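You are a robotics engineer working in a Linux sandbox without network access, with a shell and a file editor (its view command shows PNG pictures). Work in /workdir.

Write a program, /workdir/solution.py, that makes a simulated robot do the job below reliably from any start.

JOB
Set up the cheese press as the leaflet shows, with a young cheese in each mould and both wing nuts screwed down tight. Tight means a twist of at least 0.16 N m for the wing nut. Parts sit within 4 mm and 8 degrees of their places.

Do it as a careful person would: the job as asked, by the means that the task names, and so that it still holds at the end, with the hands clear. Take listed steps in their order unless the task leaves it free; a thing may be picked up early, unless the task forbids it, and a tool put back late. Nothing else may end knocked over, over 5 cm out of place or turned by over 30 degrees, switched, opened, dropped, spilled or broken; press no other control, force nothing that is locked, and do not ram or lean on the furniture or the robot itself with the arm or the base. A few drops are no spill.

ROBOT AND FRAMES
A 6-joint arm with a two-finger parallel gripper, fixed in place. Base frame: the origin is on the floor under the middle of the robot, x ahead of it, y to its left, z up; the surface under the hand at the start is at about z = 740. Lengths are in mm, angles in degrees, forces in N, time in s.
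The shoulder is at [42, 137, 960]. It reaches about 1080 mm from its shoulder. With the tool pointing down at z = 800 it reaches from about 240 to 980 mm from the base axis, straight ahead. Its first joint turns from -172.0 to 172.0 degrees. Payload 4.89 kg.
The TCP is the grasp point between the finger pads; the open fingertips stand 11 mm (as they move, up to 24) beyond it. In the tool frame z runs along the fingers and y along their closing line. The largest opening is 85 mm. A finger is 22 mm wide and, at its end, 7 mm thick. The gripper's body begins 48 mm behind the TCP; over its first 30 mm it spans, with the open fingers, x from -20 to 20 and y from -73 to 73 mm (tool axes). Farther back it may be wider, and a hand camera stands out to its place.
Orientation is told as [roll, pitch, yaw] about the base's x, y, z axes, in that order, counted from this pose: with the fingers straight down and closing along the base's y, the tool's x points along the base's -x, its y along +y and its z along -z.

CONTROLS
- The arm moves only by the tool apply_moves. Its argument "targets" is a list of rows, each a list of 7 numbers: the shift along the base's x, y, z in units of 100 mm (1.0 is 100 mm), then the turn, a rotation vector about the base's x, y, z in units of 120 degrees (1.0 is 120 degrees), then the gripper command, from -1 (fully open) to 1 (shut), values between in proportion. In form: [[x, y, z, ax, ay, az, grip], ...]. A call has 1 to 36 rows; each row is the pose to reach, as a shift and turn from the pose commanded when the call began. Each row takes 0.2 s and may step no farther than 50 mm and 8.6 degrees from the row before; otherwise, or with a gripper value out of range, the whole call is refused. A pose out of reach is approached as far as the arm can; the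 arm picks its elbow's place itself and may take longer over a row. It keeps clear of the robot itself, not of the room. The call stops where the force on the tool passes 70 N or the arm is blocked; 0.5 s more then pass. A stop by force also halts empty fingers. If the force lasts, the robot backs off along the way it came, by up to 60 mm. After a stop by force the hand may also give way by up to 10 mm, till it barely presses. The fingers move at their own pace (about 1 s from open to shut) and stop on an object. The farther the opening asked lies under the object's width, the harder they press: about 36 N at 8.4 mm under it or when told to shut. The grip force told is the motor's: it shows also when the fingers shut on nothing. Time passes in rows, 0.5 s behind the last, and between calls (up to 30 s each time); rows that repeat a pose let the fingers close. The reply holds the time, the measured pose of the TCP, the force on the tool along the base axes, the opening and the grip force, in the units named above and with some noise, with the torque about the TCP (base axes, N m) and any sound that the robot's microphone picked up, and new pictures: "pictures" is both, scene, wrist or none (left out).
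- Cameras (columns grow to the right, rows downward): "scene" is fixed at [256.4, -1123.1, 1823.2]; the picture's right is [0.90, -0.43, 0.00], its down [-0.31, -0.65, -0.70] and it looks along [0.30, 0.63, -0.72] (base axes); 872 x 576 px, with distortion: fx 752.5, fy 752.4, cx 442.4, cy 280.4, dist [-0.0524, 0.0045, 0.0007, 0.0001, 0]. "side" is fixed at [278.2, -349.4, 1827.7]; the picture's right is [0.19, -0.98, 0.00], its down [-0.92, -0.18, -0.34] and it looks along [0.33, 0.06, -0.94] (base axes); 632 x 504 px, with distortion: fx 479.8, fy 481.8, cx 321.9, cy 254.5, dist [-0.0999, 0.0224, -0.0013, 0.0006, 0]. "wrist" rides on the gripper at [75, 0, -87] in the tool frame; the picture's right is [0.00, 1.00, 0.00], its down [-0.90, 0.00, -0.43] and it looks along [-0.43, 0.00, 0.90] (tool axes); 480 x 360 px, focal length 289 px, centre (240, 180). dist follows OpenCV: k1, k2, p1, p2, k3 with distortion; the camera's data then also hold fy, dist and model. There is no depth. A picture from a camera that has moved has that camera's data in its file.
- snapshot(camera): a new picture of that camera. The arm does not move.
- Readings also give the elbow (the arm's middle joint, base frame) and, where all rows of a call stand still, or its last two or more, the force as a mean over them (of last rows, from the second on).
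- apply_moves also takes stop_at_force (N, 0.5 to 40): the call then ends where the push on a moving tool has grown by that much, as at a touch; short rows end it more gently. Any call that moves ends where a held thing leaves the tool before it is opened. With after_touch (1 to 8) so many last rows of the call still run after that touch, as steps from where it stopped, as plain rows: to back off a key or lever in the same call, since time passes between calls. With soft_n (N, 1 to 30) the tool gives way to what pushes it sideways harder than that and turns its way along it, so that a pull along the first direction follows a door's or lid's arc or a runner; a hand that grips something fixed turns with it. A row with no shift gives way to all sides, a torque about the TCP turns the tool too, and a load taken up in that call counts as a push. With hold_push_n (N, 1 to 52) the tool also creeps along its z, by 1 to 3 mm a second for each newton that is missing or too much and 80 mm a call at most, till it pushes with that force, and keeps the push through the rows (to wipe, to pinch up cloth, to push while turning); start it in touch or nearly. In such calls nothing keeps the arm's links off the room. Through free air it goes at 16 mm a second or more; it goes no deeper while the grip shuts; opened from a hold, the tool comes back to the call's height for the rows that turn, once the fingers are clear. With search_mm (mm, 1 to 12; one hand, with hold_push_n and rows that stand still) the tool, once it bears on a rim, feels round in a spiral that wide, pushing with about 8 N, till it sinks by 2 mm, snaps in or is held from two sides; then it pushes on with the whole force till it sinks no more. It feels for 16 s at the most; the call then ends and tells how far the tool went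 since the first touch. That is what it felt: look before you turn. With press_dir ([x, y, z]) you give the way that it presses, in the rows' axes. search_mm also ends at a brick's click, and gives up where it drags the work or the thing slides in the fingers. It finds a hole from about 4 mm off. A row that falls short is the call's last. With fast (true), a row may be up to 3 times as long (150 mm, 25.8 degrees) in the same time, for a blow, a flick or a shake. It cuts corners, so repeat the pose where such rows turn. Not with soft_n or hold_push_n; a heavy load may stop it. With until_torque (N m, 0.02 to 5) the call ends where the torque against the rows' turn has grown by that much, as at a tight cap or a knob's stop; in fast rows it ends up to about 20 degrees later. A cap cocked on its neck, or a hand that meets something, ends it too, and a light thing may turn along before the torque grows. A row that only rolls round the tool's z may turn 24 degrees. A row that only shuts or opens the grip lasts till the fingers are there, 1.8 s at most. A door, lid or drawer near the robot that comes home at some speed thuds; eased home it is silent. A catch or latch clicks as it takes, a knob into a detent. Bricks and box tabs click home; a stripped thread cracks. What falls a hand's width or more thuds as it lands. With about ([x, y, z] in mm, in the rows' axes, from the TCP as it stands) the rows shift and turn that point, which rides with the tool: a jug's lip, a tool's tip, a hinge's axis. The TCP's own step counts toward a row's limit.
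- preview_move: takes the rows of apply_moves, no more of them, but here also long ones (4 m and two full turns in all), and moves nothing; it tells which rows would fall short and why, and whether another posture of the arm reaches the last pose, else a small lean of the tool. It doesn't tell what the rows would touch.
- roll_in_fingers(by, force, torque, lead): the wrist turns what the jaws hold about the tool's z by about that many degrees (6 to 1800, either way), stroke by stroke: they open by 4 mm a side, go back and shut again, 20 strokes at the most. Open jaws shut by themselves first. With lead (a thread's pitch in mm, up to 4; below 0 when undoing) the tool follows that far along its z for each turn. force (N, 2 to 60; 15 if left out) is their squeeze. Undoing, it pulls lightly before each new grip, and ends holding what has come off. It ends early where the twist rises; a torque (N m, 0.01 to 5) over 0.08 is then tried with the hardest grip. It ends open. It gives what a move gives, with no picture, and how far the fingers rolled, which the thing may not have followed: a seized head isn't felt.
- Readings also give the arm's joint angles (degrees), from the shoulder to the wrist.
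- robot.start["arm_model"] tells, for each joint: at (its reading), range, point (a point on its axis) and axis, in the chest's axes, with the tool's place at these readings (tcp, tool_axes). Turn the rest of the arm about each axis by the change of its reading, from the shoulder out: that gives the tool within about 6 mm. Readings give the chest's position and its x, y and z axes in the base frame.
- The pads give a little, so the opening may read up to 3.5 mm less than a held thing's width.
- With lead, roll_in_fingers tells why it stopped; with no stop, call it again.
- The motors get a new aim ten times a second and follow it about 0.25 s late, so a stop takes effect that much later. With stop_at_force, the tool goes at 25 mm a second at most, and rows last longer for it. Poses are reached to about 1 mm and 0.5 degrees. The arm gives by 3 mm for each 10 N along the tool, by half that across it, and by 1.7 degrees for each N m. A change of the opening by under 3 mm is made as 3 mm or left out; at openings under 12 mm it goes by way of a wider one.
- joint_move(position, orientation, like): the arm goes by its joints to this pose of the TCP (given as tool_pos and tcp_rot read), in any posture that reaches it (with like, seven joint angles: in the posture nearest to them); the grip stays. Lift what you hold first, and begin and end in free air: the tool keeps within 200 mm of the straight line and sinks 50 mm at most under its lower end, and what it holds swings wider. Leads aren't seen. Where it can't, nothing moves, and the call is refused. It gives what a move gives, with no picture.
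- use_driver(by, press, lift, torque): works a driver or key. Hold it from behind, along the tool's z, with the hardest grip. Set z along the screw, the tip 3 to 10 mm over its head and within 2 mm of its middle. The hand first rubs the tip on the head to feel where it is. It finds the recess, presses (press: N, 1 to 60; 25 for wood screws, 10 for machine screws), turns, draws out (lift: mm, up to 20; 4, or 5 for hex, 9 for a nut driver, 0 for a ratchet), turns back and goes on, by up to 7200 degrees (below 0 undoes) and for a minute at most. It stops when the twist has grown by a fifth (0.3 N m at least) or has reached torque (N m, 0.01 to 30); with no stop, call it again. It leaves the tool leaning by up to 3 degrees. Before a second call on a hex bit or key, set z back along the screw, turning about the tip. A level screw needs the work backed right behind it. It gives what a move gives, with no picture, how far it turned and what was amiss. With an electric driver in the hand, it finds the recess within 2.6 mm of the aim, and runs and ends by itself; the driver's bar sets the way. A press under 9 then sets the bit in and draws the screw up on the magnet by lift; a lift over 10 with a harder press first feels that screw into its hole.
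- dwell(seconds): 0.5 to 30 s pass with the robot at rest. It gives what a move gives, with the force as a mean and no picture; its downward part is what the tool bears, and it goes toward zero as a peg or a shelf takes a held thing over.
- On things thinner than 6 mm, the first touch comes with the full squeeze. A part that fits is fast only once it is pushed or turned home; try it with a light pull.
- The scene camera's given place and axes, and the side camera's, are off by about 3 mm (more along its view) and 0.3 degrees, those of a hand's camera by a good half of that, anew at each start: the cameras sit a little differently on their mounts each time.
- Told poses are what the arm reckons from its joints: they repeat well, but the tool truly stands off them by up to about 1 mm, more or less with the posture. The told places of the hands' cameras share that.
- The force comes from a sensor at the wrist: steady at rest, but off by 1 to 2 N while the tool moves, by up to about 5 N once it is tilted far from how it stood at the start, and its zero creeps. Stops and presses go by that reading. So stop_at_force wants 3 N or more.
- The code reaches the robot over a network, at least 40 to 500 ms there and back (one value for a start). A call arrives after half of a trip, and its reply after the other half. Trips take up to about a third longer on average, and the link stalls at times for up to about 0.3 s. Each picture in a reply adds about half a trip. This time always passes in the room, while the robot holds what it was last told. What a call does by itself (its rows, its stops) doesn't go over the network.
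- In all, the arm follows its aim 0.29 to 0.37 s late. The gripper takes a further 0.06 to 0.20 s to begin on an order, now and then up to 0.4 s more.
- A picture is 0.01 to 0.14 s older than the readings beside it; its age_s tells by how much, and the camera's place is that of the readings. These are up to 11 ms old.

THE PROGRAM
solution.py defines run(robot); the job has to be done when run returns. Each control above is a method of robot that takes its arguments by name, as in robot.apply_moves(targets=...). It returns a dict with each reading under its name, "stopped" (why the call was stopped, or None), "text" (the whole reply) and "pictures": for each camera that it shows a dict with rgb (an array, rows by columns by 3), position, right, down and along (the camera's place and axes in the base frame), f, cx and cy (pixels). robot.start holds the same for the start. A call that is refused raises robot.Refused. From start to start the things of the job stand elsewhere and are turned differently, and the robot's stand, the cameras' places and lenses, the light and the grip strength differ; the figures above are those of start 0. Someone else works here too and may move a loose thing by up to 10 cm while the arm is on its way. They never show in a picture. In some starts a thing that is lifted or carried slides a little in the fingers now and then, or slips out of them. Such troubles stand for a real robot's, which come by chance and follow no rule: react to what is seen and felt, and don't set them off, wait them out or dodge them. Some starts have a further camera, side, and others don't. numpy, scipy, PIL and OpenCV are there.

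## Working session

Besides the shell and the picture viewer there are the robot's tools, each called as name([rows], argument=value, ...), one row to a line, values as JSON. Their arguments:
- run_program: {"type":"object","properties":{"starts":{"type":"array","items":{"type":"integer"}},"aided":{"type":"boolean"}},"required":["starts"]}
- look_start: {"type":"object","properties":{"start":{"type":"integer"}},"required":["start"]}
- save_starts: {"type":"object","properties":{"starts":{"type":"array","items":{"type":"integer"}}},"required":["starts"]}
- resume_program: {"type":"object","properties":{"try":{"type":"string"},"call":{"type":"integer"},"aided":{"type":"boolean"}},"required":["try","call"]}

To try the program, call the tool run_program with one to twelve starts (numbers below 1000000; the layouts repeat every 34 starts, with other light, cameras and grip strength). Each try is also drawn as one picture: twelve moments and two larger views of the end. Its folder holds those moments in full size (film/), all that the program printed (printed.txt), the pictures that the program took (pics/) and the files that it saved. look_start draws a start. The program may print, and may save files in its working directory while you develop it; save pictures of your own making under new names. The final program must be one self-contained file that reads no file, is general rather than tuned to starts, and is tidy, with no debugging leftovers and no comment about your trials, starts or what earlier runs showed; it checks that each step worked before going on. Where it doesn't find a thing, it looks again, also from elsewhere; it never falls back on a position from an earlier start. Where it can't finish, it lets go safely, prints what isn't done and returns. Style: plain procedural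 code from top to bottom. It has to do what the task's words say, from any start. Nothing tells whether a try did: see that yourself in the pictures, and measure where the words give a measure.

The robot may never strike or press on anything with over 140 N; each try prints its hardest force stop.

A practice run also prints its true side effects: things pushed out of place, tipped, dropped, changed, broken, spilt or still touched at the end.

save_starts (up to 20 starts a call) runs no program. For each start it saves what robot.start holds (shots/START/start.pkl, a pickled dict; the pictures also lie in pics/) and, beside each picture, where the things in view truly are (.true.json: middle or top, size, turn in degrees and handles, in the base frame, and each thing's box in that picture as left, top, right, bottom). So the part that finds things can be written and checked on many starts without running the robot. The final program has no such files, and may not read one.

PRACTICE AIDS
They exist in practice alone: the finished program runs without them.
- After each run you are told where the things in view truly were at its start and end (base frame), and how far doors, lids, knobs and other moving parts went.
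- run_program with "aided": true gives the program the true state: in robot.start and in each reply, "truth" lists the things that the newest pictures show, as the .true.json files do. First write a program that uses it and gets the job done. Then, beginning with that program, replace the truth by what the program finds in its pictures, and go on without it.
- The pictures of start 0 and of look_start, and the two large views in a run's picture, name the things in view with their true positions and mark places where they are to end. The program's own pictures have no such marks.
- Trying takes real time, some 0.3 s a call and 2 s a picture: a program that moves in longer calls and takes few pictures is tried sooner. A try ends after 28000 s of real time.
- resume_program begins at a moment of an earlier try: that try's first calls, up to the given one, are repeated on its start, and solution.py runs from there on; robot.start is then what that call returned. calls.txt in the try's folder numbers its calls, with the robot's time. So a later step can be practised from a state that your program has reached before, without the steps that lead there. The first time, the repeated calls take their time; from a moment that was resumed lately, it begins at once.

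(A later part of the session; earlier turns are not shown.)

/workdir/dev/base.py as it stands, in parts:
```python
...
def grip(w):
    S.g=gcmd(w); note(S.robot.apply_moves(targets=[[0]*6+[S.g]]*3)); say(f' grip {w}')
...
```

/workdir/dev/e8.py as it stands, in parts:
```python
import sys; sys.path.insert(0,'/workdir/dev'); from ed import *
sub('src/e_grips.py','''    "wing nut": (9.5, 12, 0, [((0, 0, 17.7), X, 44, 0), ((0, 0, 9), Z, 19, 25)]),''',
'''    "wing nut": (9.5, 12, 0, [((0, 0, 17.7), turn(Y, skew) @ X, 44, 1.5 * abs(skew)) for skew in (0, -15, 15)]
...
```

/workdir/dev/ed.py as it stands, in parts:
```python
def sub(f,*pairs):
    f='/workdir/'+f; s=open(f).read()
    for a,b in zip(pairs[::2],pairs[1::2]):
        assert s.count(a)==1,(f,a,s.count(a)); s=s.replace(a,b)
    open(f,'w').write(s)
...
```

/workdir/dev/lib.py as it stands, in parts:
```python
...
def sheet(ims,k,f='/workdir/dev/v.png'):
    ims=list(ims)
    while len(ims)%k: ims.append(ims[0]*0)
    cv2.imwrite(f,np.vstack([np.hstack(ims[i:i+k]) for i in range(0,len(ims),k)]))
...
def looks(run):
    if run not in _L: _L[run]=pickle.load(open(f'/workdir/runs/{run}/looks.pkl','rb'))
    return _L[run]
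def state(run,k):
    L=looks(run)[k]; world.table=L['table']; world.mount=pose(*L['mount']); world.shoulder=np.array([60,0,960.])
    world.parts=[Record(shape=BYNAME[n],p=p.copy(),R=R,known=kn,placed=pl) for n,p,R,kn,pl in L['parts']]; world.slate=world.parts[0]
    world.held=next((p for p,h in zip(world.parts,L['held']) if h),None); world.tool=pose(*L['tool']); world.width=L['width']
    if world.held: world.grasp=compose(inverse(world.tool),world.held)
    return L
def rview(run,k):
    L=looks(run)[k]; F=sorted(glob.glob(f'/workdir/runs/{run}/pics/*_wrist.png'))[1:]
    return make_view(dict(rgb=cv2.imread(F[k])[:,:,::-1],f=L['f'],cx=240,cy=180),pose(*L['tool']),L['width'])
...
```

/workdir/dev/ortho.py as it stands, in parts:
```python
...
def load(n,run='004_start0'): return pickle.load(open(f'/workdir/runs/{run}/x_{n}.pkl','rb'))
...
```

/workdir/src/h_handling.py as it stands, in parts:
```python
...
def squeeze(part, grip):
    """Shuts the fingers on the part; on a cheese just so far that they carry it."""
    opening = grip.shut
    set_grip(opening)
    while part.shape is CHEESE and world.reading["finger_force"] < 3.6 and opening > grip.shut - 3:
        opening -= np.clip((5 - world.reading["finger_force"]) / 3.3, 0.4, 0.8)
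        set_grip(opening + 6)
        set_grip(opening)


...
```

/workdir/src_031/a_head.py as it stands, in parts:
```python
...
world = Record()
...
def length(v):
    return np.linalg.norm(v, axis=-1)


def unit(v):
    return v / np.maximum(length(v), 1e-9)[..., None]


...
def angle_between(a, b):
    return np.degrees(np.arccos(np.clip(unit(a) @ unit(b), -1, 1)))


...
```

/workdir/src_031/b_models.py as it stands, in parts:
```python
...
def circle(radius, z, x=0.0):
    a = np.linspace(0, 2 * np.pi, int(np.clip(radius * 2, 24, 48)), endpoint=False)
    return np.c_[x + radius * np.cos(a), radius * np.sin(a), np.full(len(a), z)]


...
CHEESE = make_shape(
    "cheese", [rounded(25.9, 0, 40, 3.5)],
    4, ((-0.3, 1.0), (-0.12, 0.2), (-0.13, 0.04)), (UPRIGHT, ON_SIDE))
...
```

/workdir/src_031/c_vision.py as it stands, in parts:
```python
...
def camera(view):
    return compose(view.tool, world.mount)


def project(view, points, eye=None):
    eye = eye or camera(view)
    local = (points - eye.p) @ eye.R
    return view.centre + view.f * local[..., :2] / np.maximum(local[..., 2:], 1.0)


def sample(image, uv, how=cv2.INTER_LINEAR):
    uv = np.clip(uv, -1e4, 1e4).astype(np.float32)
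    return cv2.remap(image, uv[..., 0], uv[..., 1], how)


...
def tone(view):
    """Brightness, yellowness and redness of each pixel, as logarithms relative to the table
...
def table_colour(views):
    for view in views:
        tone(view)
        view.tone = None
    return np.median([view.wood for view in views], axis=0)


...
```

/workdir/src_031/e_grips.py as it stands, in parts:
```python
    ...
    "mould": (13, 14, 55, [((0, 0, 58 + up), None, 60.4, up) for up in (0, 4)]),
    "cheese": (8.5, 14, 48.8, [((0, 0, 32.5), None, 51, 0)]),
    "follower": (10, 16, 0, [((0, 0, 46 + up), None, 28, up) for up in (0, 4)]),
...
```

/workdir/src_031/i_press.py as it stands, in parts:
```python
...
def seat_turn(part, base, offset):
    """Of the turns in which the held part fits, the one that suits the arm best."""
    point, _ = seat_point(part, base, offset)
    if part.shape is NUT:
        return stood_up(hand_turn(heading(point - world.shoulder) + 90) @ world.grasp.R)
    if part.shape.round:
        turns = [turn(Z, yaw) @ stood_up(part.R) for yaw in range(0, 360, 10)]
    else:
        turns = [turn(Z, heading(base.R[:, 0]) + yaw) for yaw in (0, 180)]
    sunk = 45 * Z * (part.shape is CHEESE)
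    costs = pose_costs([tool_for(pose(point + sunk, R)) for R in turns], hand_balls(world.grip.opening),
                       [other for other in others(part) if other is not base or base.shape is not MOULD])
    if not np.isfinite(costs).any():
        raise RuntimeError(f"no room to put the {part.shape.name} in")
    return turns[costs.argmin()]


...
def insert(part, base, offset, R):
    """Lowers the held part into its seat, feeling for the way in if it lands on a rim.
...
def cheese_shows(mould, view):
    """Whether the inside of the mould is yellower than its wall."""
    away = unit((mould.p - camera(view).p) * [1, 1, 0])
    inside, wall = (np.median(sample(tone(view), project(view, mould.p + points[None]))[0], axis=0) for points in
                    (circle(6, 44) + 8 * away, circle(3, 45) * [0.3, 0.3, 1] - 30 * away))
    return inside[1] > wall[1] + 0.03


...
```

```bash
cd /workdir; cat src/f_moves.py src/g_stock.py; cat dev/debug.py dev/lib.py dev/lg.sh dev/scan.sh; ls runs | tail -40
```

```text
# ---------------------------------------------------------------- moving and looking
# world.aim is the pose last commanded, world.tool the pose last measured.

def note(reading):
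    """Keeps what the robot tells. What it holds rides along."""
    world.reading, world.width = reading, reading["opening"]
    R = Rotation.from_euler("xyz", reading["tcp_rot"], degrees=True).as_matrix()
    world.tool = pose(reading["tool_pos"], R @ TOOL_DOWN)
    if world.held:
        set_pose(world.held, compose(world.tool, world.grasp))


def send(steps, **options):
    """One call, its rows given as (shift, turn) from the aim. True if it ran to its end."""
    grip = 1 - 2 * min(world.opening, OPEN) / OPEN
    note(world.robot.apply_moves(
        targets=[[*map(float, (*shift / 100, *spin / 120, grip))] for shift, spin in steps], **options))
    shift, spin = steps[-1]
    world.aim = pose(world.aim.p + shift, turn(spin, 1) @ world.aim.R)
    if world.reading["stopped"] or "hold_push_n" in options:
        world.aim = world.tool
    return not world.reading["stopped"]


def follow(poses, **options):
    """Runs the tool through the poses, a row for each. True if nothing stopped it."""
    while poses:
        steps = [(a.p - world.aim.p, rotvec(a.R @ world.aim.R.T)) for a in poses[:36]]
        count = next((k for k, (_, spin) in enumerate(steps) if length(spin) > 168), len(steps))
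        if not send(steps[:count], **options):
            return False
        poses = poses[count:]
    return True


def set_grip(opening):
    world.opening = opening
    send([(0 * Z, 0 * Z)] * 2)


def holds():
    return world.reading["finger_force"] > 1.5 and -min(4, world.grip.width / 2) < world.width - world.grip.width < 4


def check_load():
    if world.held and not holds():
        lost, world.held = world.held, None
        lost.known, world.focus = False, middle(lost)
        raise RuntimeError(f"the {lost.shape.name} has left the fingers")


def go_by(corners):
    stances = np.vstack([np.vstack([leg(a, b), b]) for a, b in zip(corners, corners[1:]) if a is not b])
    arrived = follow([pose(s[:3], R) for s, R in zip(stances, arm_at(stances).R)])
    check_load()
    if not arrived:
        raise RuntimeError(f"the arm was held up ({world.reading['stopped']})")


def rise(height=HOVER):
    """Straight up, as far as the arm reaches."""
    tries = stance(world.aim) + np.linspace(height, 0, 12)[:, None] * [0, 0, 1, 0, 0, 0]
    go_by([tries[-1], tries[arm_at(tries).reached.argmax()]])


def find_way(goal):
    balls = hand_balls(world.width)
    if world.held:
        balls = np.vstack([balls, load_balls(world.held, world.grasp)])
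    return plan_path(world.aim, goal, balls, others(world.held))


def travel(goal, opening=None):
    """Goes to the goal by a free way. Empty fingers narrow before they go, and widen afterwards."""
    opening = world.opening if world.held or opening is None else opening
    if opening < world.opening:
        set_grip(opening)
    corners = find_way(goal)
    if corners is None:
        raise RuntimeError("no free way for the arm")
    go_by(corners)
    if opening > world.opening:
        set_grip(opening)
    drift = rotvec(world.tool.R @ world.aim.R.T)
    world.aim = pose(world.aim.p + 0.3 * (world.tool.p - world.aim.p), turn(drift, 0.3) @ world.aim.R)


def lower(point, marks, force=4):
    """Straight down to the point, slowly near the marked heights, till the first touch.
    Returns how far above the point it ended."""
    heights = [world.aim.p[2]] * 2
    while heights[-1] > point[2]:
        near = any(abs(heights[-1] - mark - 2) < 6 for mark in marks)
        heights.append(max(point[2], heights[-1] - (1.4 if near else 4.8)))
    follow([pose([*point[:2], z], world.aim.R) for z in heights], stop_at_force=force)
    check_load()
    return world.tool.p[2] - point[2]


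def look():
    return make_view(world.robot.snapshot(camera="wrist")["pictures"]["wrist"], world.tool, world.width)


def look_from(point, yaws, distance):
    """Pictures of the point from about these sides, as far as the arm can get there."""
    views = []
    for yaw in yaws:
        for swivel, tilt, farther in product((0, -25, 25), (0, 15, 30), (0, 50, 110)):
            R = hand_turn(yaw + swivel, tilt)
            sight = turn(Y, 5) @ world.mount.R[:, 2]
            tool = pose(point - R @ (world.mount.p + (distance + farther) * sight), R)
            if np.isfinite(pose_costs([tool], hand_balls(OPEN), others(world.held))[0]) and find_way(tool):
                travel(tool, OPEN)
                views.append(look())
                break
    return views


def look_around(point, spread, distance):
    """Pictures of the point from the robot's side and from left and right, the nearest first."""
    swivels = np.array([-spread, 0, spread]) * (1 if stance(world.aim)[5] > 0 else -1)
    return look_from(point, heading(point - world.shoulder) + swivels, distance)


# ---------------------------------------------------------------- finding the things

def overview(spots, swivel=0):
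    """Pictures from high above these places on the table."""
    views = []
    for spot in spots:
        reach = np.array([*spot, world.table + 390]) - world.shoulder
        reach[:2] *= min(1, 785 / length(reach[:2]))
        travel(pose(world.shoulder + reach, hand_turn(swivel)), OPEN)
        views.append(look())
    return views


def survey(swivel):
    """Pictures of the whole table, in two rows about the press."""
    centre = world.slate.p[1] if world.slate.known else world.aim.p[1] / 2
    spots = [(420, -290), (420, 0), (420, 290), (680, 270), (680, 0), (680, -270)]
    return overview([(x - abs(swivel), centre + y) for x, y in spots], swivel)


def missing():
    return [part for part in world.parts if not part.known]


def move_press(before):
    """What sits on the slate goes where the slate has gone."""
    if world.slate.R[:, 0] @ before.R[:, 0] < 0:
        world.slate.R = world.slate.R @ turn(Z, 180)
    for part in world.parts:
        if part.placed:
            set_pose(part, compose(world.slate, compose(inverse(before), part)))


def take_stock(views, centre, radius, toppled):
    """Forgets the things that the pictures contradict and looks for all that are missing."""
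    before = pose(world.slate.p, world.slate.R)
    for part in others(world.held):
        if not part.placed and part.shape is not LEAFLET and support(part, views, unseen=1) < 0.5:
            part.known = fit_on_table(part, views) > 0.55
    for shape in SHAPES:
        wanted = [part for part in missing() if part.shape is shape]
        rests = shape.rests if toppled else shape.rests[:1]
        for part, found in zip(wanted, detect(shape, views, centre, radius, rests, len(wanted)) if wanted else ()):
            set_pose(part, found)
            part.known = True
            if shape is MOULD and toppled:
                find_mouth(part, views)
    move_press(before)


def find_slate(views):
    """The slate's size in the pictures also tells how far back the camera sits."""
    for found in () if world.slate.known else detect(SLATE, views, views[0].tool.p + 300 * X, 900, [UPRIGHT]):
        set_pose(world.slate, found)
        world.slate.known = True
    if world.slate.known:
        fit(world.slate, views, (6, 6, 0, 0, 0, 3), reaches=WIDE, mount_leeway=(0.5, 0.5, 3, 0.2, 0.2, 0.2))


def search_table():
    """Surveys the table, again from other sides while something is missing."""
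    world.survey = []
    for swivel in (0, 30, -30):
        world.survey = world.survey[-6:] + survey(swivel)
        if world.wood is None:
            world.wood = table_colour(world.survey)
            find_slate(world.survey)
        for toppled in (False, True):
            if missing():
                take_stock(world.survey, np.array([700, world.aim.p[1] + 270]), 800, toppled)
        if not missing():
            break


def require(*parts):
    names = [part.shape.name for part in parts if not part.known]
    if names:
        raise RuntimeError("not found: " + ", ".join(names))


def find_everything():
    """Finds the slate, then the parts about it, and notes how far the table reaches at least.
    The leaflet is only in the way, so the job can do without it."""
    for y in world.aim.p[1] / 2 + np.array([0, 300, -300]):
        if not world.slate.known:
            find_slate(overview([(400, y)]))
    search_table()
    require(*(part for part in world.parts if part.shape is not LEAFLET))
    corners = np.vstack(solid_corners(others()))
    world.wall = max(corners[:, 0].max() + 25, max(part.p[0] for part in others()) + 110)
    world.area = ConvexHull([part.p[:2] for part in others() if part.shape is not LEAFLET]).equations


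def feel_height():
    """Touches the slate between its rods, which tells the height of the table."""
    point = world.slate.p + (26 + fingertip(0)) * Z
    tools = [pose(point + HOVER * Z, hand_turn(heading(world.slate.R[:, 0]) + side * 90)) for side in SIDES]
    travel(tools[pose_costs(tools, hand_balls(0), others()).argmin()], 0)
    if fit(world.slate, [look()], (4, 4, 2, 0, 0, 3), reaches=WIDE) < 0.5:
        raise RuntimeError("the slate is not where it was")
    change = lower(point - 12 * Z, [point[2]]) - 12
    touched = world.reading["stopped"]
    rise()
    if not touched:
        raise RuntimeError("the slate was not felt")
    world.table += change
    for part in world.parts:
        part.p[2] += change


def fit_slate_and_camera(views):
    """Fits both together, seeking the edges near and far in turn, and keeps what fits best."""
    slate, mount, fits = world.slate, world.mount, []
    start = pose([*slate.p[:2], world.table], stood_up(slate.R))
    for reaches in ((4, 3), (12, 8, 5), (20, 14, 9, 5)):
        set_pose(slate, start)
        world.mount = mount
        fit(slate, views, (5, 5, 0, 0, 0, 1), reaches=reaches, mount_leeway=(3, 3, 3, 0.4, 0.4, 0.4))
        seen = fit(slate, views, (2, 2, 0, 0.15, 0.15, 1), mount_leeway=(1.5, 1.5, 1.5, 0.3, 0.3, 0.3))
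        fits.append((seen, pose(slate.p, slate.R), world.mount))
    seen, best, world.mount = max([(0.6, start, mount)] + fits, key=lambda f: f[0])
    set_pose(slate, best)
    return seen > 0.6


def gauge_rods():
    """Measures the rods from several sides, and with them how the camera sits on the hand."""
    slate, before = world.slate, pose(world.slate.p, world.slate.R)
    world.focus = slate.p
    tips = [slate.p + slate.R @ [side * ROD_X, 0, ROD_TOP - 25] for side in SIDES]
    if not fit_slate_and_camera([view for tip in tips for view in look_around(tip, 100, 195)]):
        raise RuntimeError("the slate is not where it was")
    move_press(before)


def refine_places():
    """Once the table's height and the camera's seat are measured, the survey tells more."""
    for part in others(world.slate):
        before = pose(part.p, part.R)
        if fit_on_table(part, world.survey, reaches=(4, 2, 1.5)) < 0.55:
            set_pose(part, before)




# ================================================================ development only
import pickle as _pk, time as _time, traceback as _tb
_D = Record(log=None, looks=[], truth=None, calls=0, t0=_time.process_time())
def _say(*a):
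    if _D.log is None: _D.log = open("log.txt", "w")
    _D.log.write(" ".join(map(str, a)) + "\n"); _D.log.flush()
def _r(v, n=1): return np.round(np.asarray(v, float), n).tolist()
def _true(part):
    c = [t for t in (_D.truth or []) if t["name"].split()[-1] == part.shape.name.split()[-1]]
    if not c: return ""
    t = min(c, key=lambda t: length(np.array(t["centre"]) - middle(part)))
    e = f"err {_r(middle(part) - t['centre'])} tilt {angle_between(part.R[:, 2], Z):.1f}/{t['tilt']}"
    if not part.shape.round: e += f" dyaw {(heading(part.R[:, 0]) - t['yaw'] + 90) % 180 - 90:.1f}"
    return e
class _Spy:
    def __init__(s, r): s.r, s.start, s.Refused = r, r.start, r.Refused
    def __getattr__(s, name):
        def call(**k):
            r = getattr(s.r, name)(**k); _D.calls += 1
            if name == "snapshot":
                _D.truth = r.get("truth")
                _D.looks.append(dict(call=_D.calls, tool=(world.tool.p, world.tool.R), width=world.width, truth=_D.truth, table=world.table,
                    mount=(world.mount.p, world.mount.R), held=[p is world.held for p in world.parts], f=r["pictures"]["wrist"]["f"],
                    parts=[(p.shape.name, p.p.copy(), p.R, p.known, p.placed) for p in world.parts]))
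                _pk.dump(_D.looks, open("looks.pkl", "wb")); _say(f"    {_D.calls} LOOK {len(_D.looks) - 1}")
            else:
                extra = [l for l in r["text"].split("\n") if l.split(":")[0] not in ("time_s", "tool_pos", "tcp_rot", "contact_force", "mean force", "torque", "opening", "finger_force", "joint angles", "elbow", "chest position", "chest axes", "joints allow a turn about the tool's z of", "truth")]
                _say(f"    {_D.calls} t{r['time_s']} n{len(k.get('targets', []))}", *[f"{a[:5]}={b}" for a, b in k.items() if a != "targets"], r["tool_pos"], r["tcp_rot"], "F", r["contact_force"], "T", r["torque"][2], "w", r["opening"], r["finger_force"], " | ".join(extra)[:230])
            return r
        return call
def _wrap(name, show):
    f = globals()[name]
    def g(*a, **k):
        out = f(*a, **k); _say(" ", name, show(out, *a, **k)); return out
    globals()[name] = g
def _trace(name):
    f = globals()[name]
    def g(*a, **k):
        _say(name, *[x.shape.name if hasattr(x, "known") else f"tilt{x.tilt} c{x.cost:.0f}" if hasattr(x, "tilt") else "" for x in a], f"cpu {_time.process_time() - _D.t0:.0f}")
        try: return f(*a, **k)
        except RuntimeError as e:
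            _say("!!", name, e); raise
    globals()[name] = g
_fit, _detect = fit, detect
def fit(part, views, leeway, *a, **k):
    m, R = middle(part), part.R; s = _fit(part, views, leeway, *a, **k)
    if any(part is p for p in world.parts):
        _say(f"  fit {part.shape.name} v{len(views)} {list(leeway)} s={s:.2f} moved {_r(middle(part) - m)} {_r(rotvec(part.R @ R.T))} at {_r(part.p)}", _true(part))
    return s
_wrap("detect", lambda out, shape, *a, **k: f"{shape.name} {[(_r(p.p), round(heading(p.R[:, 0])), round(angle_between(p.R[:, 2], Z))) for p in out]}")
_wrap("gauge_rods", lambda out: f"mount {_r(world.mount.p, 2)} {_r(rotvec(world.mount.R), 2)} table {world.table:.1f} wall {world.wall:.0f}")
_wrap("check_grasp", lambda out, v: f"support {support(world.held, [v]):.2f}/{world.grasp_support:.2f} grasp {_r(world.grasp.p)} {_true(world.held)}")
_wrap("check_base", lambda out, b, v: f"slate support {support(world.slate, [v], 1):.2f}")
_wrap("lower", lambda out, *a, **k: f"short {out:.1f}")
_wrap("start_thread", lambda out: out)
_wrap("cheese_shows", lambda out, *a: out)
for _n in "drag_clear level_wings put_in take put_down insert screw_down recover search_table find_everything feel_height check_seated".split(): _trace(_n)
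_run = run
def run(robot):
    try: _run(_Spy(robot))
    except Exception:
        print(_tb.format_exc()[-900:])
    print(f"sim {world.reading['time_s']} cpu {_time.process_time() - _D.t0:.0f}")
import sys,glob,pickle,json,time,numpy as np,cv2,types
np.set_printoptions(precision=2,suppress=True,linewidth=200)
src=''.join(open(f).read() for f in sorted(glob.glob('/workdir/src/[a-y]_*.py')))
import os,tempfile; _d=tempfile.mkdtemp(); open(_d+'/sol.py','w').write(src)
sys.path.insert(0,_d); sys.path.insert(0,'/workdir/dev')
from sol import *
import sol
from reach import truth
SH={'slate':SLATE,'leaflet':LEAFLET,'tray':TRAY,'bar':BAR,'mould':MOULD,'cheese':CHEESE,'follower':FOLLOWER,'spring':SPRING,'nut':NUT}
def reset():
    world.table=740.; world.parts=[]; world.wood=None; world.held=None; world.mishaps=0; world.chance=np.random.default_rng(0)
    world.mount=pose([75,0,-87],np.array([[0,1,0],[-.9026,0,-.4305],[-.4305,0,.9026]]).T)
def lv(f):
    w=pickle.load(open(f,'rb')); return make_view(w,pose(w['tool_pos'],w['R']),w['opening'])
def tparts(T):
    out=[]
    for t in T:
        s=SH[t['name'].split()[-1]]; out.append(make_part(s,t['centre'],turn(Z,t['yaw']+90*(s is LEAFLET))@turn(X,t['tilt'])))
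    return out
def draw(view,parts,zoom=None,size=480):
    im=np.ascontiguousarray(view.rgb[:,:,::-1]).astype(np.uint8); A=np.array([[2,0,.5],[0,2,.5]],float); sz=(960,720)
    if zoom is not None:
        uv=project(view,zoom.p+zoom.shape.corners@zoom.R.T); uv=np.clip(uv,0,[480,360]); m=(uv.min(0)+uv.max(0))/2; h=(uv.max(0)-uv.min(0)).max()/2+10; s=size/2/h
        A=np.array([[s,0,size/2-m[0]*s],[0,s,size/2-m[1]*s]]); sz=(size,size)
    im=cv2.warpAffine(im,A,sz,flags=cv2.INTER_CUBIC)
    for p in parts:
        for m in edge_matches(p,[view],2):
            uv=m.target-m.normals*m.offset[:,None]
            for q,ok in zip(uv*A[0,0]+A[:,2],m.found&(abs(m.offset)<1.1)):
                cv2.circle(im,(int(round(q[0])),int(round(q[1]))),1,(0,255,0) if ok else (0,0,255),-1)
    return im
def sheet(ims,k,f='/workdir/dev/v.png'):
    ims=list(ims)
    while len(ims)%k: ims.append(ims[0]*0)
    cv2.imwrite(f,np.vstack([np.hstack(ims[i:i+k]) for i in range(0,len(ims),k)]))
def tparts(T):
    out=[]
    for t in T:
        s=SH[t['name'].split()[-1]]; out.append(make_part(s,t['centre'],turn(Z,t['yaw']+90*(s is LEAFLET))@turn(X,t['tilt'])))
    return out
def survey_views(s,pat='x_s?.pkl'):
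    V=[lv(f) for f in sorted(glob.glob(f'/workdir/runs/009_start{s}/'+pat))]
    return V
STARTS=[1,2,4,8,9,13,17,18,20,22,28,30]
def fitted(s):
    P,m=pickle.load(open(f'/workdir/dev/fit{s}.pkl','rb')); return [Record(shape=[x for x in SH.values() if x.name==n][0],p=p,R=R,placed=False,known=True) for n,p,R in P],m
BYNAME={s.name:s for s in SHAPES}
_L={}
def looks(run):
    if run not in _L: _L[run]=pickle.load(open(f'/workdir/runs/{run}/looks.pkl','rb'))
    return _L[run]
def state(run,k):
    L=looks(run)[k]; world.table=L['table']; world.mount=pose(*L['mount']); world.shoulder=np.array([60,0,960.])
    world.parts=[Record(shape=BYNAME[n],p=p.copy(),R=R,known=kn,placed=pl) for n,p,R,kn,pl in L['parts']]; world.slate=world.parts[0]
    world.held=next((p for p,h in zip(world.parts,L['held']) if h),None); world.tool=pose(*L['tool']); world.width=L['width']
    if world.held: world.grasp=compose(inverse(world.tool),world.held)
    return L
def rview(run,k):
    L=looks(run)[k]; F=sorted(glob.glob(f'/workdir/runs/{run}/pics/*_wrist.png'))[1:]
    return make_view(dict(rgb=cv2.imread(F[k])[:,:,::-1],f=L['f'],cx=240,cy=180),pose(*L['tool']),L['width'])
def label(im,t): cv2.putText(im,str(t),(4,16),0,.55,(0,255,255),2); return im
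#!/bin/bash
# compact log: lg.sh RUN FROM_PATTERN N [SKIP]
f=/workdir/runs/$1/log.txt; n=$(grep -n -E "$2" $f | sed -n "${4:-1}p" | cut -d: -f1)
tail -n +$((n-${5:-0})) $f | head -${3:-40} | sed -E -e 's/\[4.0, 4.0, 0, [0-9], 0, [0-9]\]/T/' -e 's/: the force on the tool changed.*//' -e 's/-0\.0/0/g' -e 's/\b0\.0\b/0/g' -e 's/, /,/g' | cut -c1-${W:-210}
#!/bin/bash
# unusual reply texts and the largest forces of a batch
for f in /workdir/runs/$1_*/log.txt; do
 echo -n "$(basename $(dirname $f)) maxF $(grep -oE ' F \[[^]]*\]' $f | tr -d 'F[],' | awk '{m=sqrt($1*$1+$2*$2+$3*$3); if(m>M)M=m} END{printf "%.0f",M}') "
 grep -E '^ +[0-9]+ t' $f | sed -E 's/.* w [-0-9.]+ [-0-9.]+ ?//' | tr '|' '\n' | sed -E 's/^ +//; s/ +$//; s/-?[0-9]+(\.[0-9]+)?/N/g' | grep -vE '^$|force on the tool changed|torque against|mean' | cut -c1-60 | sort | uniq -c | awk '{$1=$1; printf "[%s] ", $0}'; echo
done
027_start15
027_start2
027_start20
027_start24
027_start26
027_start32
027_start4
027_start5
027_start7
028_start0
028_start11
028_start14
028_start16
028_start19
028_start3
028_start5
028_start8
029_start14
029_start20
029_start5
030_start12
030_start15
030_start2
030_start24
031_start12
031_start204
031_start206
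031_start207
031_start208
031_start209
031_start210
031_start211
031_start213
031_start214
031_start216
031_start218
032_start10
032_start12
032_start6
032_start7
```

```bash
cd /workdir/dev; cat t33.py | head -30; grep -n -E "cheese_shows|^check_seated cheese|^put_in cheese|^!!|^recover" ../runs/031_start209/log.txt | head -40; cat ../runs/031_start209/printed.txt
```

```text
from lib import *
import re
out=[]
for d in sorted(glob.glob('/workdir/runs/02[3-9]_start*')+glob.glob('/workdir/runs/03*_start*')):
    run=d.split('/')[-1]
    if not os.path.exists(d+'/looks.pkl'): continue
    txt=open(d+'/log.txt').read().split('\n'); ks=[]; prev=''
    for l in txt:
        if l.startswith(('take','put_','drag')): ks=[]
        if 'LOOK' in l: ks.append(int(l.split()[-1]))
        m=re.match(r'  fit (bar|tray) v(\d) \[4.0, 4.0.*s=([\d.]+).* at (\[.*?\])',l)
        if m and 'LOOK' in prev and int(m.group(2))<3 and ks:
            V=[]
            for k in ks[-int(m.group(2)):]: L=state(run,k); V.append(rview(run,k))
            p=[p for p in world.parts if p.shape.name==m.group(1)][0]
            s0=fit_best(p,V,[pose(p.p,p.R)],(WIDE,NARROW)); a=p.p.copy(); t=time.time()
            s1=find_ends(p,V); T=[x for x in (L['truth'] or []) if m.group(1) in x['name']]
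            e=length((middle(p)-T[0]['centre'])[:2]) if T else -1
            out.append((run,k,m.group(1),len(V),round(s0,2),round(s1,2),round(length(p.p-a),1),round(e,1),round(time.time()-t,1)))
            if out[-1][6]>1 or s1<.7 or e>3: print(*out[-1],flush=True)
        prev=l
for n in('bar','tray'): print(n,len([o for o in out if o[2]==n]),np.percentile([o[5] for o in out if o[2]==n],[0,5,20,50]),np.mean([o[-1] for o in out if o[2]==n]))
240:put_in cheese mould  cpu 19
260:!! insert the cheese has left the fingers
261:!! put_in the cheese has left the fingers
262:recover cpu 19
316:put_in cheese mould  cpu 34
319:check_seated cheese mould  cpu 34
321:  cheese_shows False
328:  cheese_shows True
329:put_in cheese mould  cpu 35
392:!! put_in the cheese does not go in
393:recover cpu 36
414:put_in cheese mould  cpu 36
476:!! put_in the cheese does not go in
477:recover cpu 37
498:put_in cheese mould  cpu 38
558:!! put_in the cheese does not go in
559:recover cpu 39
564:!! recover the cheese has left the fingers
565:recover cpu 39
576:put_in cheese mould  cpu 42
635:!! put_in the cheese does not go in
636:recover cpu 43
641:!! recover the cheese has left the fingers
642:recover cpu 43
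696:put_in cheese mould  cpu 56
699:check_seated cheese mould  cpu 56
701:  cheese_shows True
752:!! check_seated the follower does not sit in its place
753:!! put_in the follower does not sit in its place
754:recover cpu 57
831:!! check_seated the follower does not sit in its place
832:!! put_in the follower does not sit in its place
833:recover cpu 64
910:!! check_seated the follower does not sit in its place
911:!! put_in the follower does not sit in its place
912:recover cpu 72
989:!! check_seated the follower does not sit in its place
990:!! put_in the follower does not sit in its place
991:recover cpu 83
1069:!! check_seated the follower does not sit in its place
Trouble: the cheese has left the fingers.
Trouble: the cheese does not go in.
Trouble: the cheese does not go in.
Trouble: the cheese does not go in.
Trouble: the cheese has left the fingers.
Trouble: the cheese does not go in.
Trouble: the cheese has left the fingers.
Trouble: the follower does not sit in its place.
Trouble: the follower does not sit in its place.
Trouble: the follower does not sit in its place.
Trouble: the follower does not sit in its place.
Trouble: the follower does not sit in its place.
Trouble: the follower does not sit in its place.
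Trouble: the follower does not sit in its place.
Trouble: the follower does not sit in its place.
Trouble: the follower does not sit in its place.
Trouble: the follower does not sit in its place.
Gave up: too many mishaps. Not done: set a follower on a cheese; measure the rods; lay the bar on the followers; slip a spring over a rod; start a wing nut on a rod; screw a wing nut down tight.
sim 1702.8 cpu 143
```

```bash
cd /workdir/dev; cat > t34.py <<'EOF'
from lib import *
out=[]
for d in sorted(glob.glob('/workdir/runs/02[2-9]_start*')+glob.glob('/workdir/runs/031_start*')):
    run=d.split('/')[-1]
    if not os.path.exists(d+'/looks.pkl'): continue
    try: LL=looks(run)
    except Exception as e: continue
    F=sorted(glob.glob(f'/workdir/runs/{run}/pics/*_wrist.png'))[1:]
    if len(F)<len(LL): continue
    wood=None
    for k,L in enumerate(LL):
        P=L['parts']
        ms=[i for i,p in enumerate(P) if p[0]=='mould' and p[4]]
        if not ms or any(p[0]=='follower' and p[4] for p in P): continue
        state(run,k)
        if wood is None:
            world.wood=None; state(run,1); wood=table_colour([rview(run,j) for j in range(1,7)]); state(run,k)
        world.wood=wood
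        v=None
        for i in ms:
            m=world.parts[i]
            if world.held is not None: continue
            v=v or rview(run,k)
            eye=camera(v).p
            uv=project(v,(m.p+70*Z)[None])[0]
            if not(40<uv[0]<440 and 30<uv[1]<330) or length(eye-m.p)>420: continue
            cs=[p for p in world.parts if p.shape is CHEESE and p.known and length((p.p-m.p)[:2])<8]
            # crop
            c=project(v,m.p+np.vstack([circle(31,70),circle(31,20)])); mid=(c.min(0)+c.max(0))/2; h=(c.max(0)-c.min(0)).max()/2+4; s=60/h
            im=cv2.warpAffine(v.rgb[:,:,::-1].astype(np.uint8),np.array([[s,0,60-mid[0]*s],[0,s,60-mid[1]*s]]),(120,120))
            away = unit((m.p - eye) * [1, 1, 0])
            inside, wall = (np.median(sample(tone(v), project(v, m.p + points[None]))[0], axis=0) for points in (circle(6, 44) + 8 * away, circle(3, 45) * [0.3, 0.3, 1] - 30 * away))
            out.append(dict(run=run,k=k,i=i,has=bool(cs),inside=inside,wall=wall,im=im,el=angle_between(eye-m.p-44*Z,Z),dist=length(eye-m.p),wood=wood))
pickle.dump(out,open('cs.pkl','wb')); print(len(out),sum(o['has'] for o in out))
EOF
OMP_NUM_THREADS=1 timeout 570 python3 t34.py
```

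```text
780 533
```

```bash
cd /workdir/dev; cat > t35.py <<'EOF'
from lib import *
O=pickle.load(open('cs.pkl','rb'))
for h in (True,False):
    d=np.array([o['inside'][1]-o['wall'][1] for o in O if o['has']==h]); print(h,len(d),np.percentile(d,[0,1,2,5,10,25,50,75,90,95,98,99,100]).round(3).tolist())
N=sorted([o for o in O if not o['has']],key=lambda o:-(o['inside'][1]-o['wall'][1]))[:20]
P=sorted([o for o in O if o['has']],key=lambda o:(o['inside'][1]-o['wall'][1]))[:40]
ims=[]
for o in N+P:
    im=o['im'].copy(); cv2.putText(im,f"{o['run'][1:3]}/{o['run'][9:]} {o['k']}",(2,10),0,.36,(0,0,255),1); cv2.putText(im,f"{int(o['has'])} {o['inside'][1]-o['wall'][1]:.3f} e{o['el']:.0f}",(2,116),0,.38,(255,0,0),1); ims.append(im)
sheet(ims,10)
EOF
OMP_NUM_THREADS=1 python3 t35.py
```

```text
True 533 [-0.112, -0.079, -0.073, -0.043, 0.054, 0.167, 0.232, 0.265, 0.293, 0.308, 0.316, 0.323, 0.393]
False 247 [-0.207, -0.138, -0.124, -0.104, -0.087, -0.059, -0.022, 0.017, 0.05, 0.063, 0.075, 0.088, 0.108]
```

View /workdir/dev/v.png

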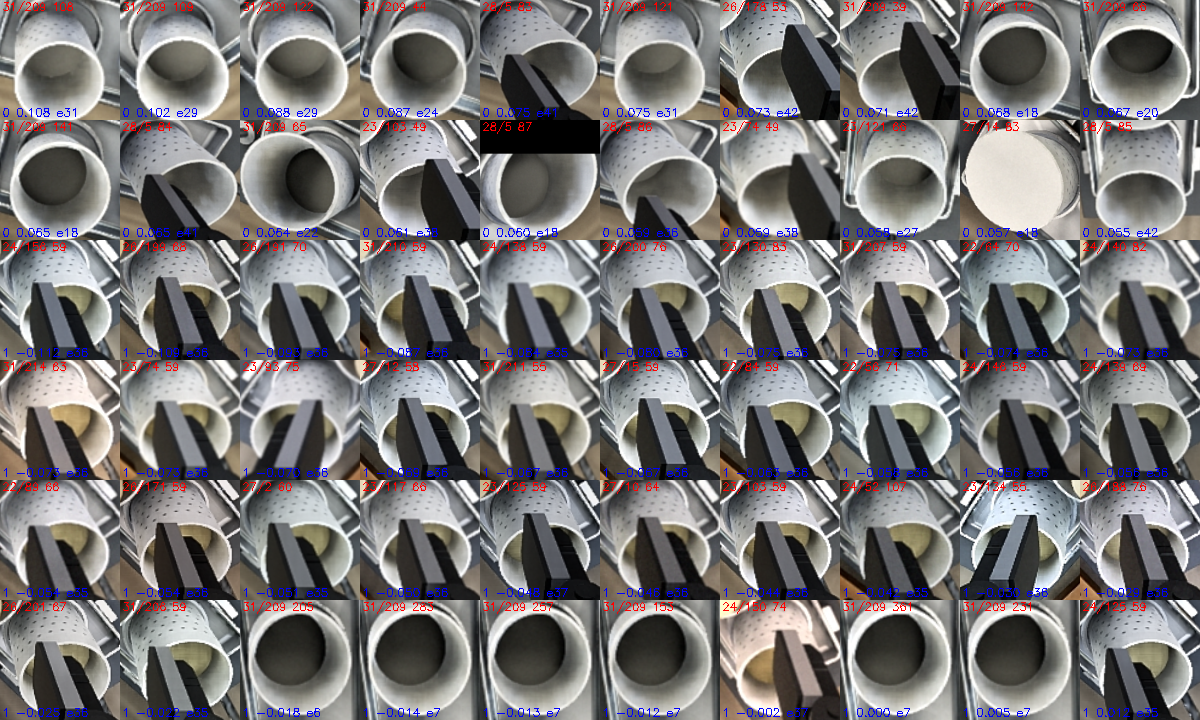

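```bash
cd /workdir/dev; cat > t36.py <<'EOF'
from lib import *
O=pickle.load(open('cs.pkl','rb'))
Q=[]
for o in O:
    if o['run']=='031_start209' and o['has']: continue
    state(o['run'],o['k']); v=rview(o['run'],o['k']); m=world.parts[o['i']]
    away = unit((m.p - camera(v).p) * [1, 1, 0])
    pts=np.vstack([circle(6, 44) + 8 * away, circle(3, 45) * [0.3, 0.3, 1] - 30 * away])
    o['clear']=sample(v.clear,project(v,m.p+pts[None])).mean()
    if o['clear']>0.8: Q.append(o)
for h in (True,False):
    for name,f in (('diff',lambda o:o['inside'][1]-o['wall'][1]),('inside',lambda o:o['inside'][1]),('bright',lambda o:o['inside'][0]-o['wall'][0])):
        d=np.array([f(o) for o in Q if o['has']==h]); print(h,name,len(d),np.percentile(d,[0,1,2,5,10,25,50,75,90,95,98,99,100]).round(3).tolist())
P=sorted([o for o in Q if o['has']],key=lambda o:(o['inside'][1]-o['wall'][1]))[:30]
ims=[]
for o in P:
    im=o['im'].copy(); cv2.putText(im,f"{o['run'][1:3]}/{o['run'][9:]} {o['k']}",(2,10),0,.36,(0,0,255),1); cv2.putText(im,f"{int(o['has'])} {o['inside'][1]-o['wall'][1]:.3f} e{o['el']:.0f}",(2,116),0,.38,(255,0,0),1); ims.append(im)
sheet(ims,10)
EOF
OMP_NUM_THREADS=1 python3 t36.py
```

```text
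True diff 324 [0.06, 0.134, 0.15, 0.173, 0.187, 0.211, 0.245, 0.275, 0.301, 0.312, 0.32, 0.327, 0.393]
True inside 324 [0.042, 0.081, 0.083, 0.119, 0.141, 0.161, 0.174, 0.182, 0.197, 0.207, 0.22, 0.236, 0.267]
True bright 324 [-0.741, -0.703, -0.637, -0.608, -0.531, -0.455, -0.364, -0.143, 0.013, 0.085, 0.119, 0.14, 0.19]
False diff 182 [-0.207, -0.144, -0.13, -0.107, -0.095, -0.064, -0.029, 0.003, 0.048, 0.06, 0.08, 0.09, 0.108]
False inside 182 [-0.157, -0.153, -0.149, -0.145, -0.139, -0.132, -0.124, -0.11, -0.094, -0.086, -0.056, -0.046, -0.044]
False bright 182 [-1.969, -1.683, -1.602, -1.498, -1.458, -1.358, -1.1, -0.816, -0.62, -0.291, 0.282, 0.32, 0.405]
```

View /workdir/dev/v.png

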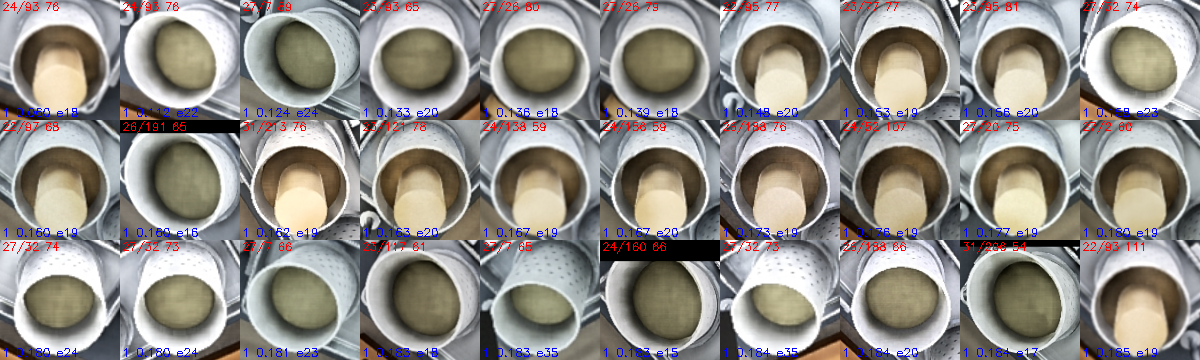

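```bash
cd /workdir/dev; cat >> t36.py <<'EOF'
print()
for w in (0,.2,.33,.5,.7,1):
    a=[o['inside'][1]-w*o['wall'][1] for o in Q if o['has']]; b=[o['inside'][1]-w*o['wall'][1] for o in O if not o['has'] and not(o['run']=='027_start14')]
    print(w,np.sort(a)[:5].round(3),np.sort(b)[-5:].round(3))
print(np.percentile([o['wall'][1] for o in Q],[0,5,50,95,100]))
print(np.percentile([o['wood'][1] for o in Q],[0,5,50,95,100]))
EOF
OMP_NUM_THREADS=1 python3 t36.py | tail -8; cat dent.py; cat ed.py
```

```text
0 [0.04 0.05 0.07 0.08 0.08] [-0.08 -0.08 -0.08 -0.07 -0.07]
0.2 [0.07 0.07 0.09 0.1  0.1 ] [-0.06 -0.06 -0.06 -0.06 -0.06]
0.33 [0.08 0.09 0.1  0.1  0.11] [-0.05 -0.05 -0.04 -0.04 -0.04]
0.5 [0.1  0.1  0.1  0.12 0.12] [-0.02 -0.02 -0.02 -0.01 -0.01]
0.7 [0.09 0.12 0.13 0.13 0.13] [0.02 0.02 0.02 0.03 0.04]
1 [0.06 0.11 0.12 0.13 0.14] [0.08 0.09 0.09 0.1  0.11]
[-0.23 -0.14 -0.08 -0.03  0.09]
[0.04 0.07 0.12 0.18 0.2 ]

# ---- practice: how hard may the cheese be gripped?
def run(robot):
    begin(robot)
    T = [t for t in robot.start["truth"] if "cheese" in t["name"].split()[-1]]
    c = min((np.array(t["centre"]) for t in T), key=lambda c: abs(length(c[:2]) - 620))
    ask = {7: 47.6, 12: 46.0, 6: 44.0, 10: 0}[{679: 7, 637: 12, 731: 6, 672: 10}[round([t for t in robot.start["truth"] if "slate" in t["name"]][0]["centre"][0])]]
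    world.wall = 2000
    goal = pose([c[0], c[1], 740 + 18 + fingertip(51)], hand_turn(0))
    travel(shifted(goal, 230 * Z), 70); lower(goal.p, [])
    for w in (49.0, 60, ask, 60, 49.0, 60):
        set_grip(w); r = robot.dwell(seconds=3); print(w, r["opening"], r["finger_force"])
    rise()
def sub(f,*pairs):
    f='/workdir/'+f; s=open(f).read()
    for a,b in zip(pairs[::2],pairs[1::2]):
        assert s.count(a)==1,(f,a,s.count(a)); s=s.replace(a,b)
    open(f,'w').write(s)
def func(f,name,new):
    """replace a whole top-level function"""
    import re
    f='/workdir/'+f; s=open(f).read(); a=s.index(f'def {name}(')
    m=re.search(r'\n\n\n(?=\S)',s[a:]); b=a+m.start() if m else len(s.rstrip())
    s=s[:a]+new.strip('\n')+s[b:] if new.strip() else s[:a]+s[b:].lstrip('\n')
    open(f,'w').write(s)
```

```bash
cd /workdir; for r in runs/032_*; do echo $r; cat $r/printed.txt; done; python3 - <<'EOF'
import glob,re
for d in sorted(glob.glob('/workdir/runs/026_start*')+glob.glob('/workdir/runs/031_start*')):
    L=open(d+'/log.txt').read().split('\n'); out=[]; on=False
    for l in L:
        if l.startswith('take cheese'): on=True; cur=[]; out.append(cur)
        elif l.startswith(('take','insert','put_','!!','recover')): on=False
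        m=re.search(r' w ([\d.]+) ([-\d.]+)',l)
        if on and m and float(m.group(1))<53: cur.append(m.group(1)+'/'+m.group(2))
    print(d[14:],' | '.join(' '.join(c) for c in out))
EOF
```

```text
runs/032_start10
49.0 51.2 7.3
60 60.8 0.1
0 50.8 27.3
60 60.3 0.0
49.0 51.2 7.0
60 60.8 0.1
runs/032_start12
49.0 51.2 3.3
60 60.0 0.1
46.0 50.8 11.6
60 60.4 0.1
49.0 51.2 3.6
60 60.0 0.0
runs/032_start6
49.0 50.4 6.3
60 59.8 0.1
44.0 50.0 22.2
60 60.5 0.0
49.0 50.4 6.0
60 60.5 0.0
runs/032_start7
49.0 51.1 3.8
60 59.9 0.1
47.6 51.1 6.2
60 59.6 0.0
49.0 51.1 4.5
60 59.9 0.0
026_start171 49.9/3.3 49.9/5.4 49.9/5.4 | 49.9/3.4 49.9/5.3 49.9/5.0
026_start178 49.9/3.7 49.9/3.5 | 49.7/2.4 49.7/3.5 49.7/6.5 49.7/5.9
026_start181 50.0/1.6 50.0/5.0 50.0/5.9 | 49.6/3.8 49.6/3.2
026_start183 50.0/4.9 50.0/4.2 | 50.3/5.2 50.3/5.1 | 49.6/2.9 49.6/5.3 49.6/5.8 | 50.0/2.7 50.0/4.4 50.0/5.5
026_start188 50.4/3.2 49.9/4.0 49.9/4.3 | 50.4/3.1 49.9/4.2 49.9/4.4
026_start191 49.9/3.5 49.6/8.3 49.6/8.1 | 49.9/5.1 49.9/5.0
026_start192 49.9/2.9 49.9/4.8 49.9/5.3 | 49.9/4.1 49.9/4.4
026_start195 50.4/2.8 49.9/4.7 49.9/4.4 | 49.9/2.3 49.9/4.2 49.9/4.5
026_start199 50.0/3.1 50.0/7.0 50.0/7.1 | 50.0/4.1 50.0/4.2 | 49.6/3.1 49.6/3.9 49.6/4.4
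026_start200 50.1/3.0 50.1/3.6 50.1/4.3 | 50.1/2.6 50.1/3.9 50.1/3.9
026_start201 50.0/4.1 50.0/4.5 | 50.0/3.8 50.0/3.3
026_start203 50.1/2.3 50.1/6.9 50.1/6.1 |  | 50.4/2.9 50.1/7.8 50.1/7.6
031_start12 50.0/3.0 50.0/4.4 50.0/4.1 | 50.4/2.1 50.4/4.5 50.4/4.0
031_start204 50.3/3.0 50.0/4.1 50.0/4.6 | 50.3/2.7 50.0/3.7 47.9/0.1 | 50.0/2.4 50.0/4.1 47.9/0.1 | 50.0/2.1 50.0/4.8 50.0/4.1 | 50.0/3.7 50.0/3.0
031_start206 50.0/3.5 50.0/5.0 50.0/5.2 | 50.0/2.5 50.0/4.7 50.0/4.9 | 50.0/3.5 50.0/5.5 50.0/5.2
031_start207 49.7/3.7 49.7/3.9 | 49.9/4.1 49.9/3.5
031_start208 50.4/3.1 49.9/3.7 49.9/3.8 | 49.7/1.5 49.7/4.6 49.7/4.0
031_start209 50.1/0.5 49.7/5.1 49.7/4.4 | 50.1/3.2 50.1/4.0 50.1/4.1 | 50.1/1.6 49.7/5.3 49.7/5.4 | 50.4/4.2 50.4/4.3 | 50.1/3.9 50.1/3.5
031_start210 50.0/2.7 49.6/7.4 49.6/7.5 | 50.0/1.9 49.6/6.4 49.6/7.3
031_start211 49.9/4.7 49.9/4.9 | 49.5/3.2 49.5/4.0 49.5/3.6
031_start213 50.4/6.1 50.4/5.4 | 50.1/4.1 50.1/4.6 | 50.1/4.7 50.1/4.9
031_start214 50.4/4.2 50.4/3.8 | 49.9/4.0 49.9/3.0
031_start216 50.0/2.2 50.0/5.3 50.0/5.1 | 49.6/2.9 49.6/3.3 49.6/5.3 49.6/5.5
031_start218 49.7/2.2 49.7/2.9 49.7/4.7 49.7/4.9 | 50.0/1.1 49.7/4.5 49.7/4.7
```

```bash
cd /workdir; python3 - <<'EOF'
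import sys; sys.path.insert(0,'/workdir/dev')
from ed import *
sub('src/e_grips.py','"cheese": (8.5, 14, 48.8, [((0, 0, 32.5), None, 51, 0)]),','"cheese": (8.5, 14, 49.6, [((0, 0, 26.5 + up), None, 51, up) for up in (0, 6)]),')
sub('src/h_handling.py','world.reading["finger_force"] < 3.6 and opening > grip.shut - 3:','world.reading["finger_force"] < 4 and opening > grip.shut - 3.5:',
 'np.clip((5 - world.reading["finger_force"]) / 3.3, 0.4, 0.8)','np.clip((5 - world.reading["finger_force"]) / 3.3, 0.3, 0.8)')
sub('src/i_press.py','sunk = 45 * Z * (part.shape is CHEESE)','sunk = 50 * Z * (part.shape is CHEESE)',
 '"""Whether the inside of the mould is yellower than its wall."""','"""Whether the inside of the mould is yellow, against both the table and its own wall."""',
 'return inside[1] > wall[1] + 0.03','return inside[1] > wall[1] / 2 + 0.04')
EOF
dev/build.sh d; cat dev/mock.py | head -50; python3 -c "
for s in range(219,260): print(s,s%34,end='; ')"
```

```text
1654 solution.py
from lib import *
class Rob:
    class Refused(Exception): pass
    def __init__(s,n):
        s.start=pickle.load(open(f'/workdir/shots/{n}/start.pkl','rb')); s.p=np.array(s.start['tool_pos'],float); s.R=Rotation.from_euler('xyz',s.start['tcp_rot'],degrees=True).as_matrix()@TOOL_DOWN; s.t=0; s.w=85; s.pics=0; s.calls=0
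    def rd(s,stop=None):
        w=max(s.w,world.grip.width if s.w<world.grip.width<80 else 0)
        return dict(tool_pos=s.p,tcp_rot=Rotation.from_matrix(s.R@TOOL_DOWN).as_euler('xyz',degrees=True),opening=w,finger_force=5,stopped=stop,contact_force=[0,0,0],torque=[0,0,0])
    def dwell(s,seconds): s.t+=seconds; return s.rd()
    def apply_moves(s,targets,**k):
        T=np.array(targets); assert len(T)<=36; q,Q=s.p,s.R
        for r in T:
            p=s.p+r[:3]*100; R=turn(r[3:6]*120,1)@s.R; a=rotvec(R@Q.T)
            assert length(p-q)<=50,length(p-q)
            assert length(a)<=8.6 or (length(a)<=24 and abs(unit(a)@R[:,2])>.99),length(a)
            assert arm_at(stance(pose(p,R))[None]).reached[0],(p,np.degrees(stance(pose(p,R))[3:]))
            q,Q=p,R
        s.p,s.R=q,Q; s.w=(1-T[-1,6])*42.5; s.t+=.2*len(T)+.7; s.calls+=1
        return s.rd()
def mock(n):
    r=Rob(n); T=truth(n); log=[]
    def fe():
        P=tparts(T)
        LF=pickle.load(open('/workdir/dev/leaflets.pkl','rb'))
        if n%34 in LF:
            P=[p for p in P if p.shape is not LEAFLET]+[Record(shape=LEAFLET,p=np.array([*LF[n%34][0][:2],740.]),R=LF[n%34][1],known=True,placed=False)]
        if not any(p.shape is LEAFLET for p in P):
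            P.append(make_part(LEAFLET,[max(887,P[0].p[0]+270),P[0].p[1]-370],turn(Z,-8)))
            while distance_to([P[-1]],np.vstack(solid_corners(P[:-1])),50).min()<15: P[-1].p[0]+=10
        for w in world.parts:
            k=[i for i,p in enumerate(P) if p.shape is w.shape][0]; set_pose(w,P.pop(k)); w.known=True
        if os.environ.get('HEAD'):
            for w in world.parts:
                if w.shape in (MOULD,FOLLOWER,NUT): set_pose(w,make_part(w.shape,middle(w),turn(Z,bearing(w))@ON_HEAD))
        sol.survey(0)
        world.wall=max(np.vstack(solid_corners(others()))[:,0].max()+25,max(p.p[0] for p in others())+110)
        world.area=ConvexHull([p.p[:2] for p in others() if p.shape is not LEAFLET]).equations
    def look(): r.pics+=1; return None
    def cs(part,base,off):
        part.p=seat_point(part,base,off)[0]; part.placed=True
    def ins(action,*a):
        t=time.time()
        try: action(*a)
        except RuntimeError as e:
            if action is sol.feel_height and 'felt' in str(e): return
            log.append(f'!!{action.__name__} {a[0].shape.name if a else ""}: {e}'); world.held=None
        if time.time()-t>8: log.append(f'[{time.time()-t:.0f}s]')
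    def dc(part,touch):
        log.append(f'DRAG {part.shape.name} {touch.shift.round()} c{touch.cost:.0f}'); sol.aim_at(part,touch); part.p=part.p+touch.shift
    def tk(part,grip):
219 15; 220 16; 221 17; 222 18; 223 19; 224 20; 225 21; 226 22; 227 23; 228 24; 229 25; 230 26; 231 27; 232 28; 233 29; 234 30; 235 31; 236 32; 237 33; 238 0; 239 1; 240 2; 241 3; 242 4; 243 5; 244 6; 245 7; 246 8; 247 9; 248 10; 249 11; 250 12; 251 13; 252 14; 253 15; 254 16; 255 17; 256 18; 257 19; 258 20; 259 21; 
```

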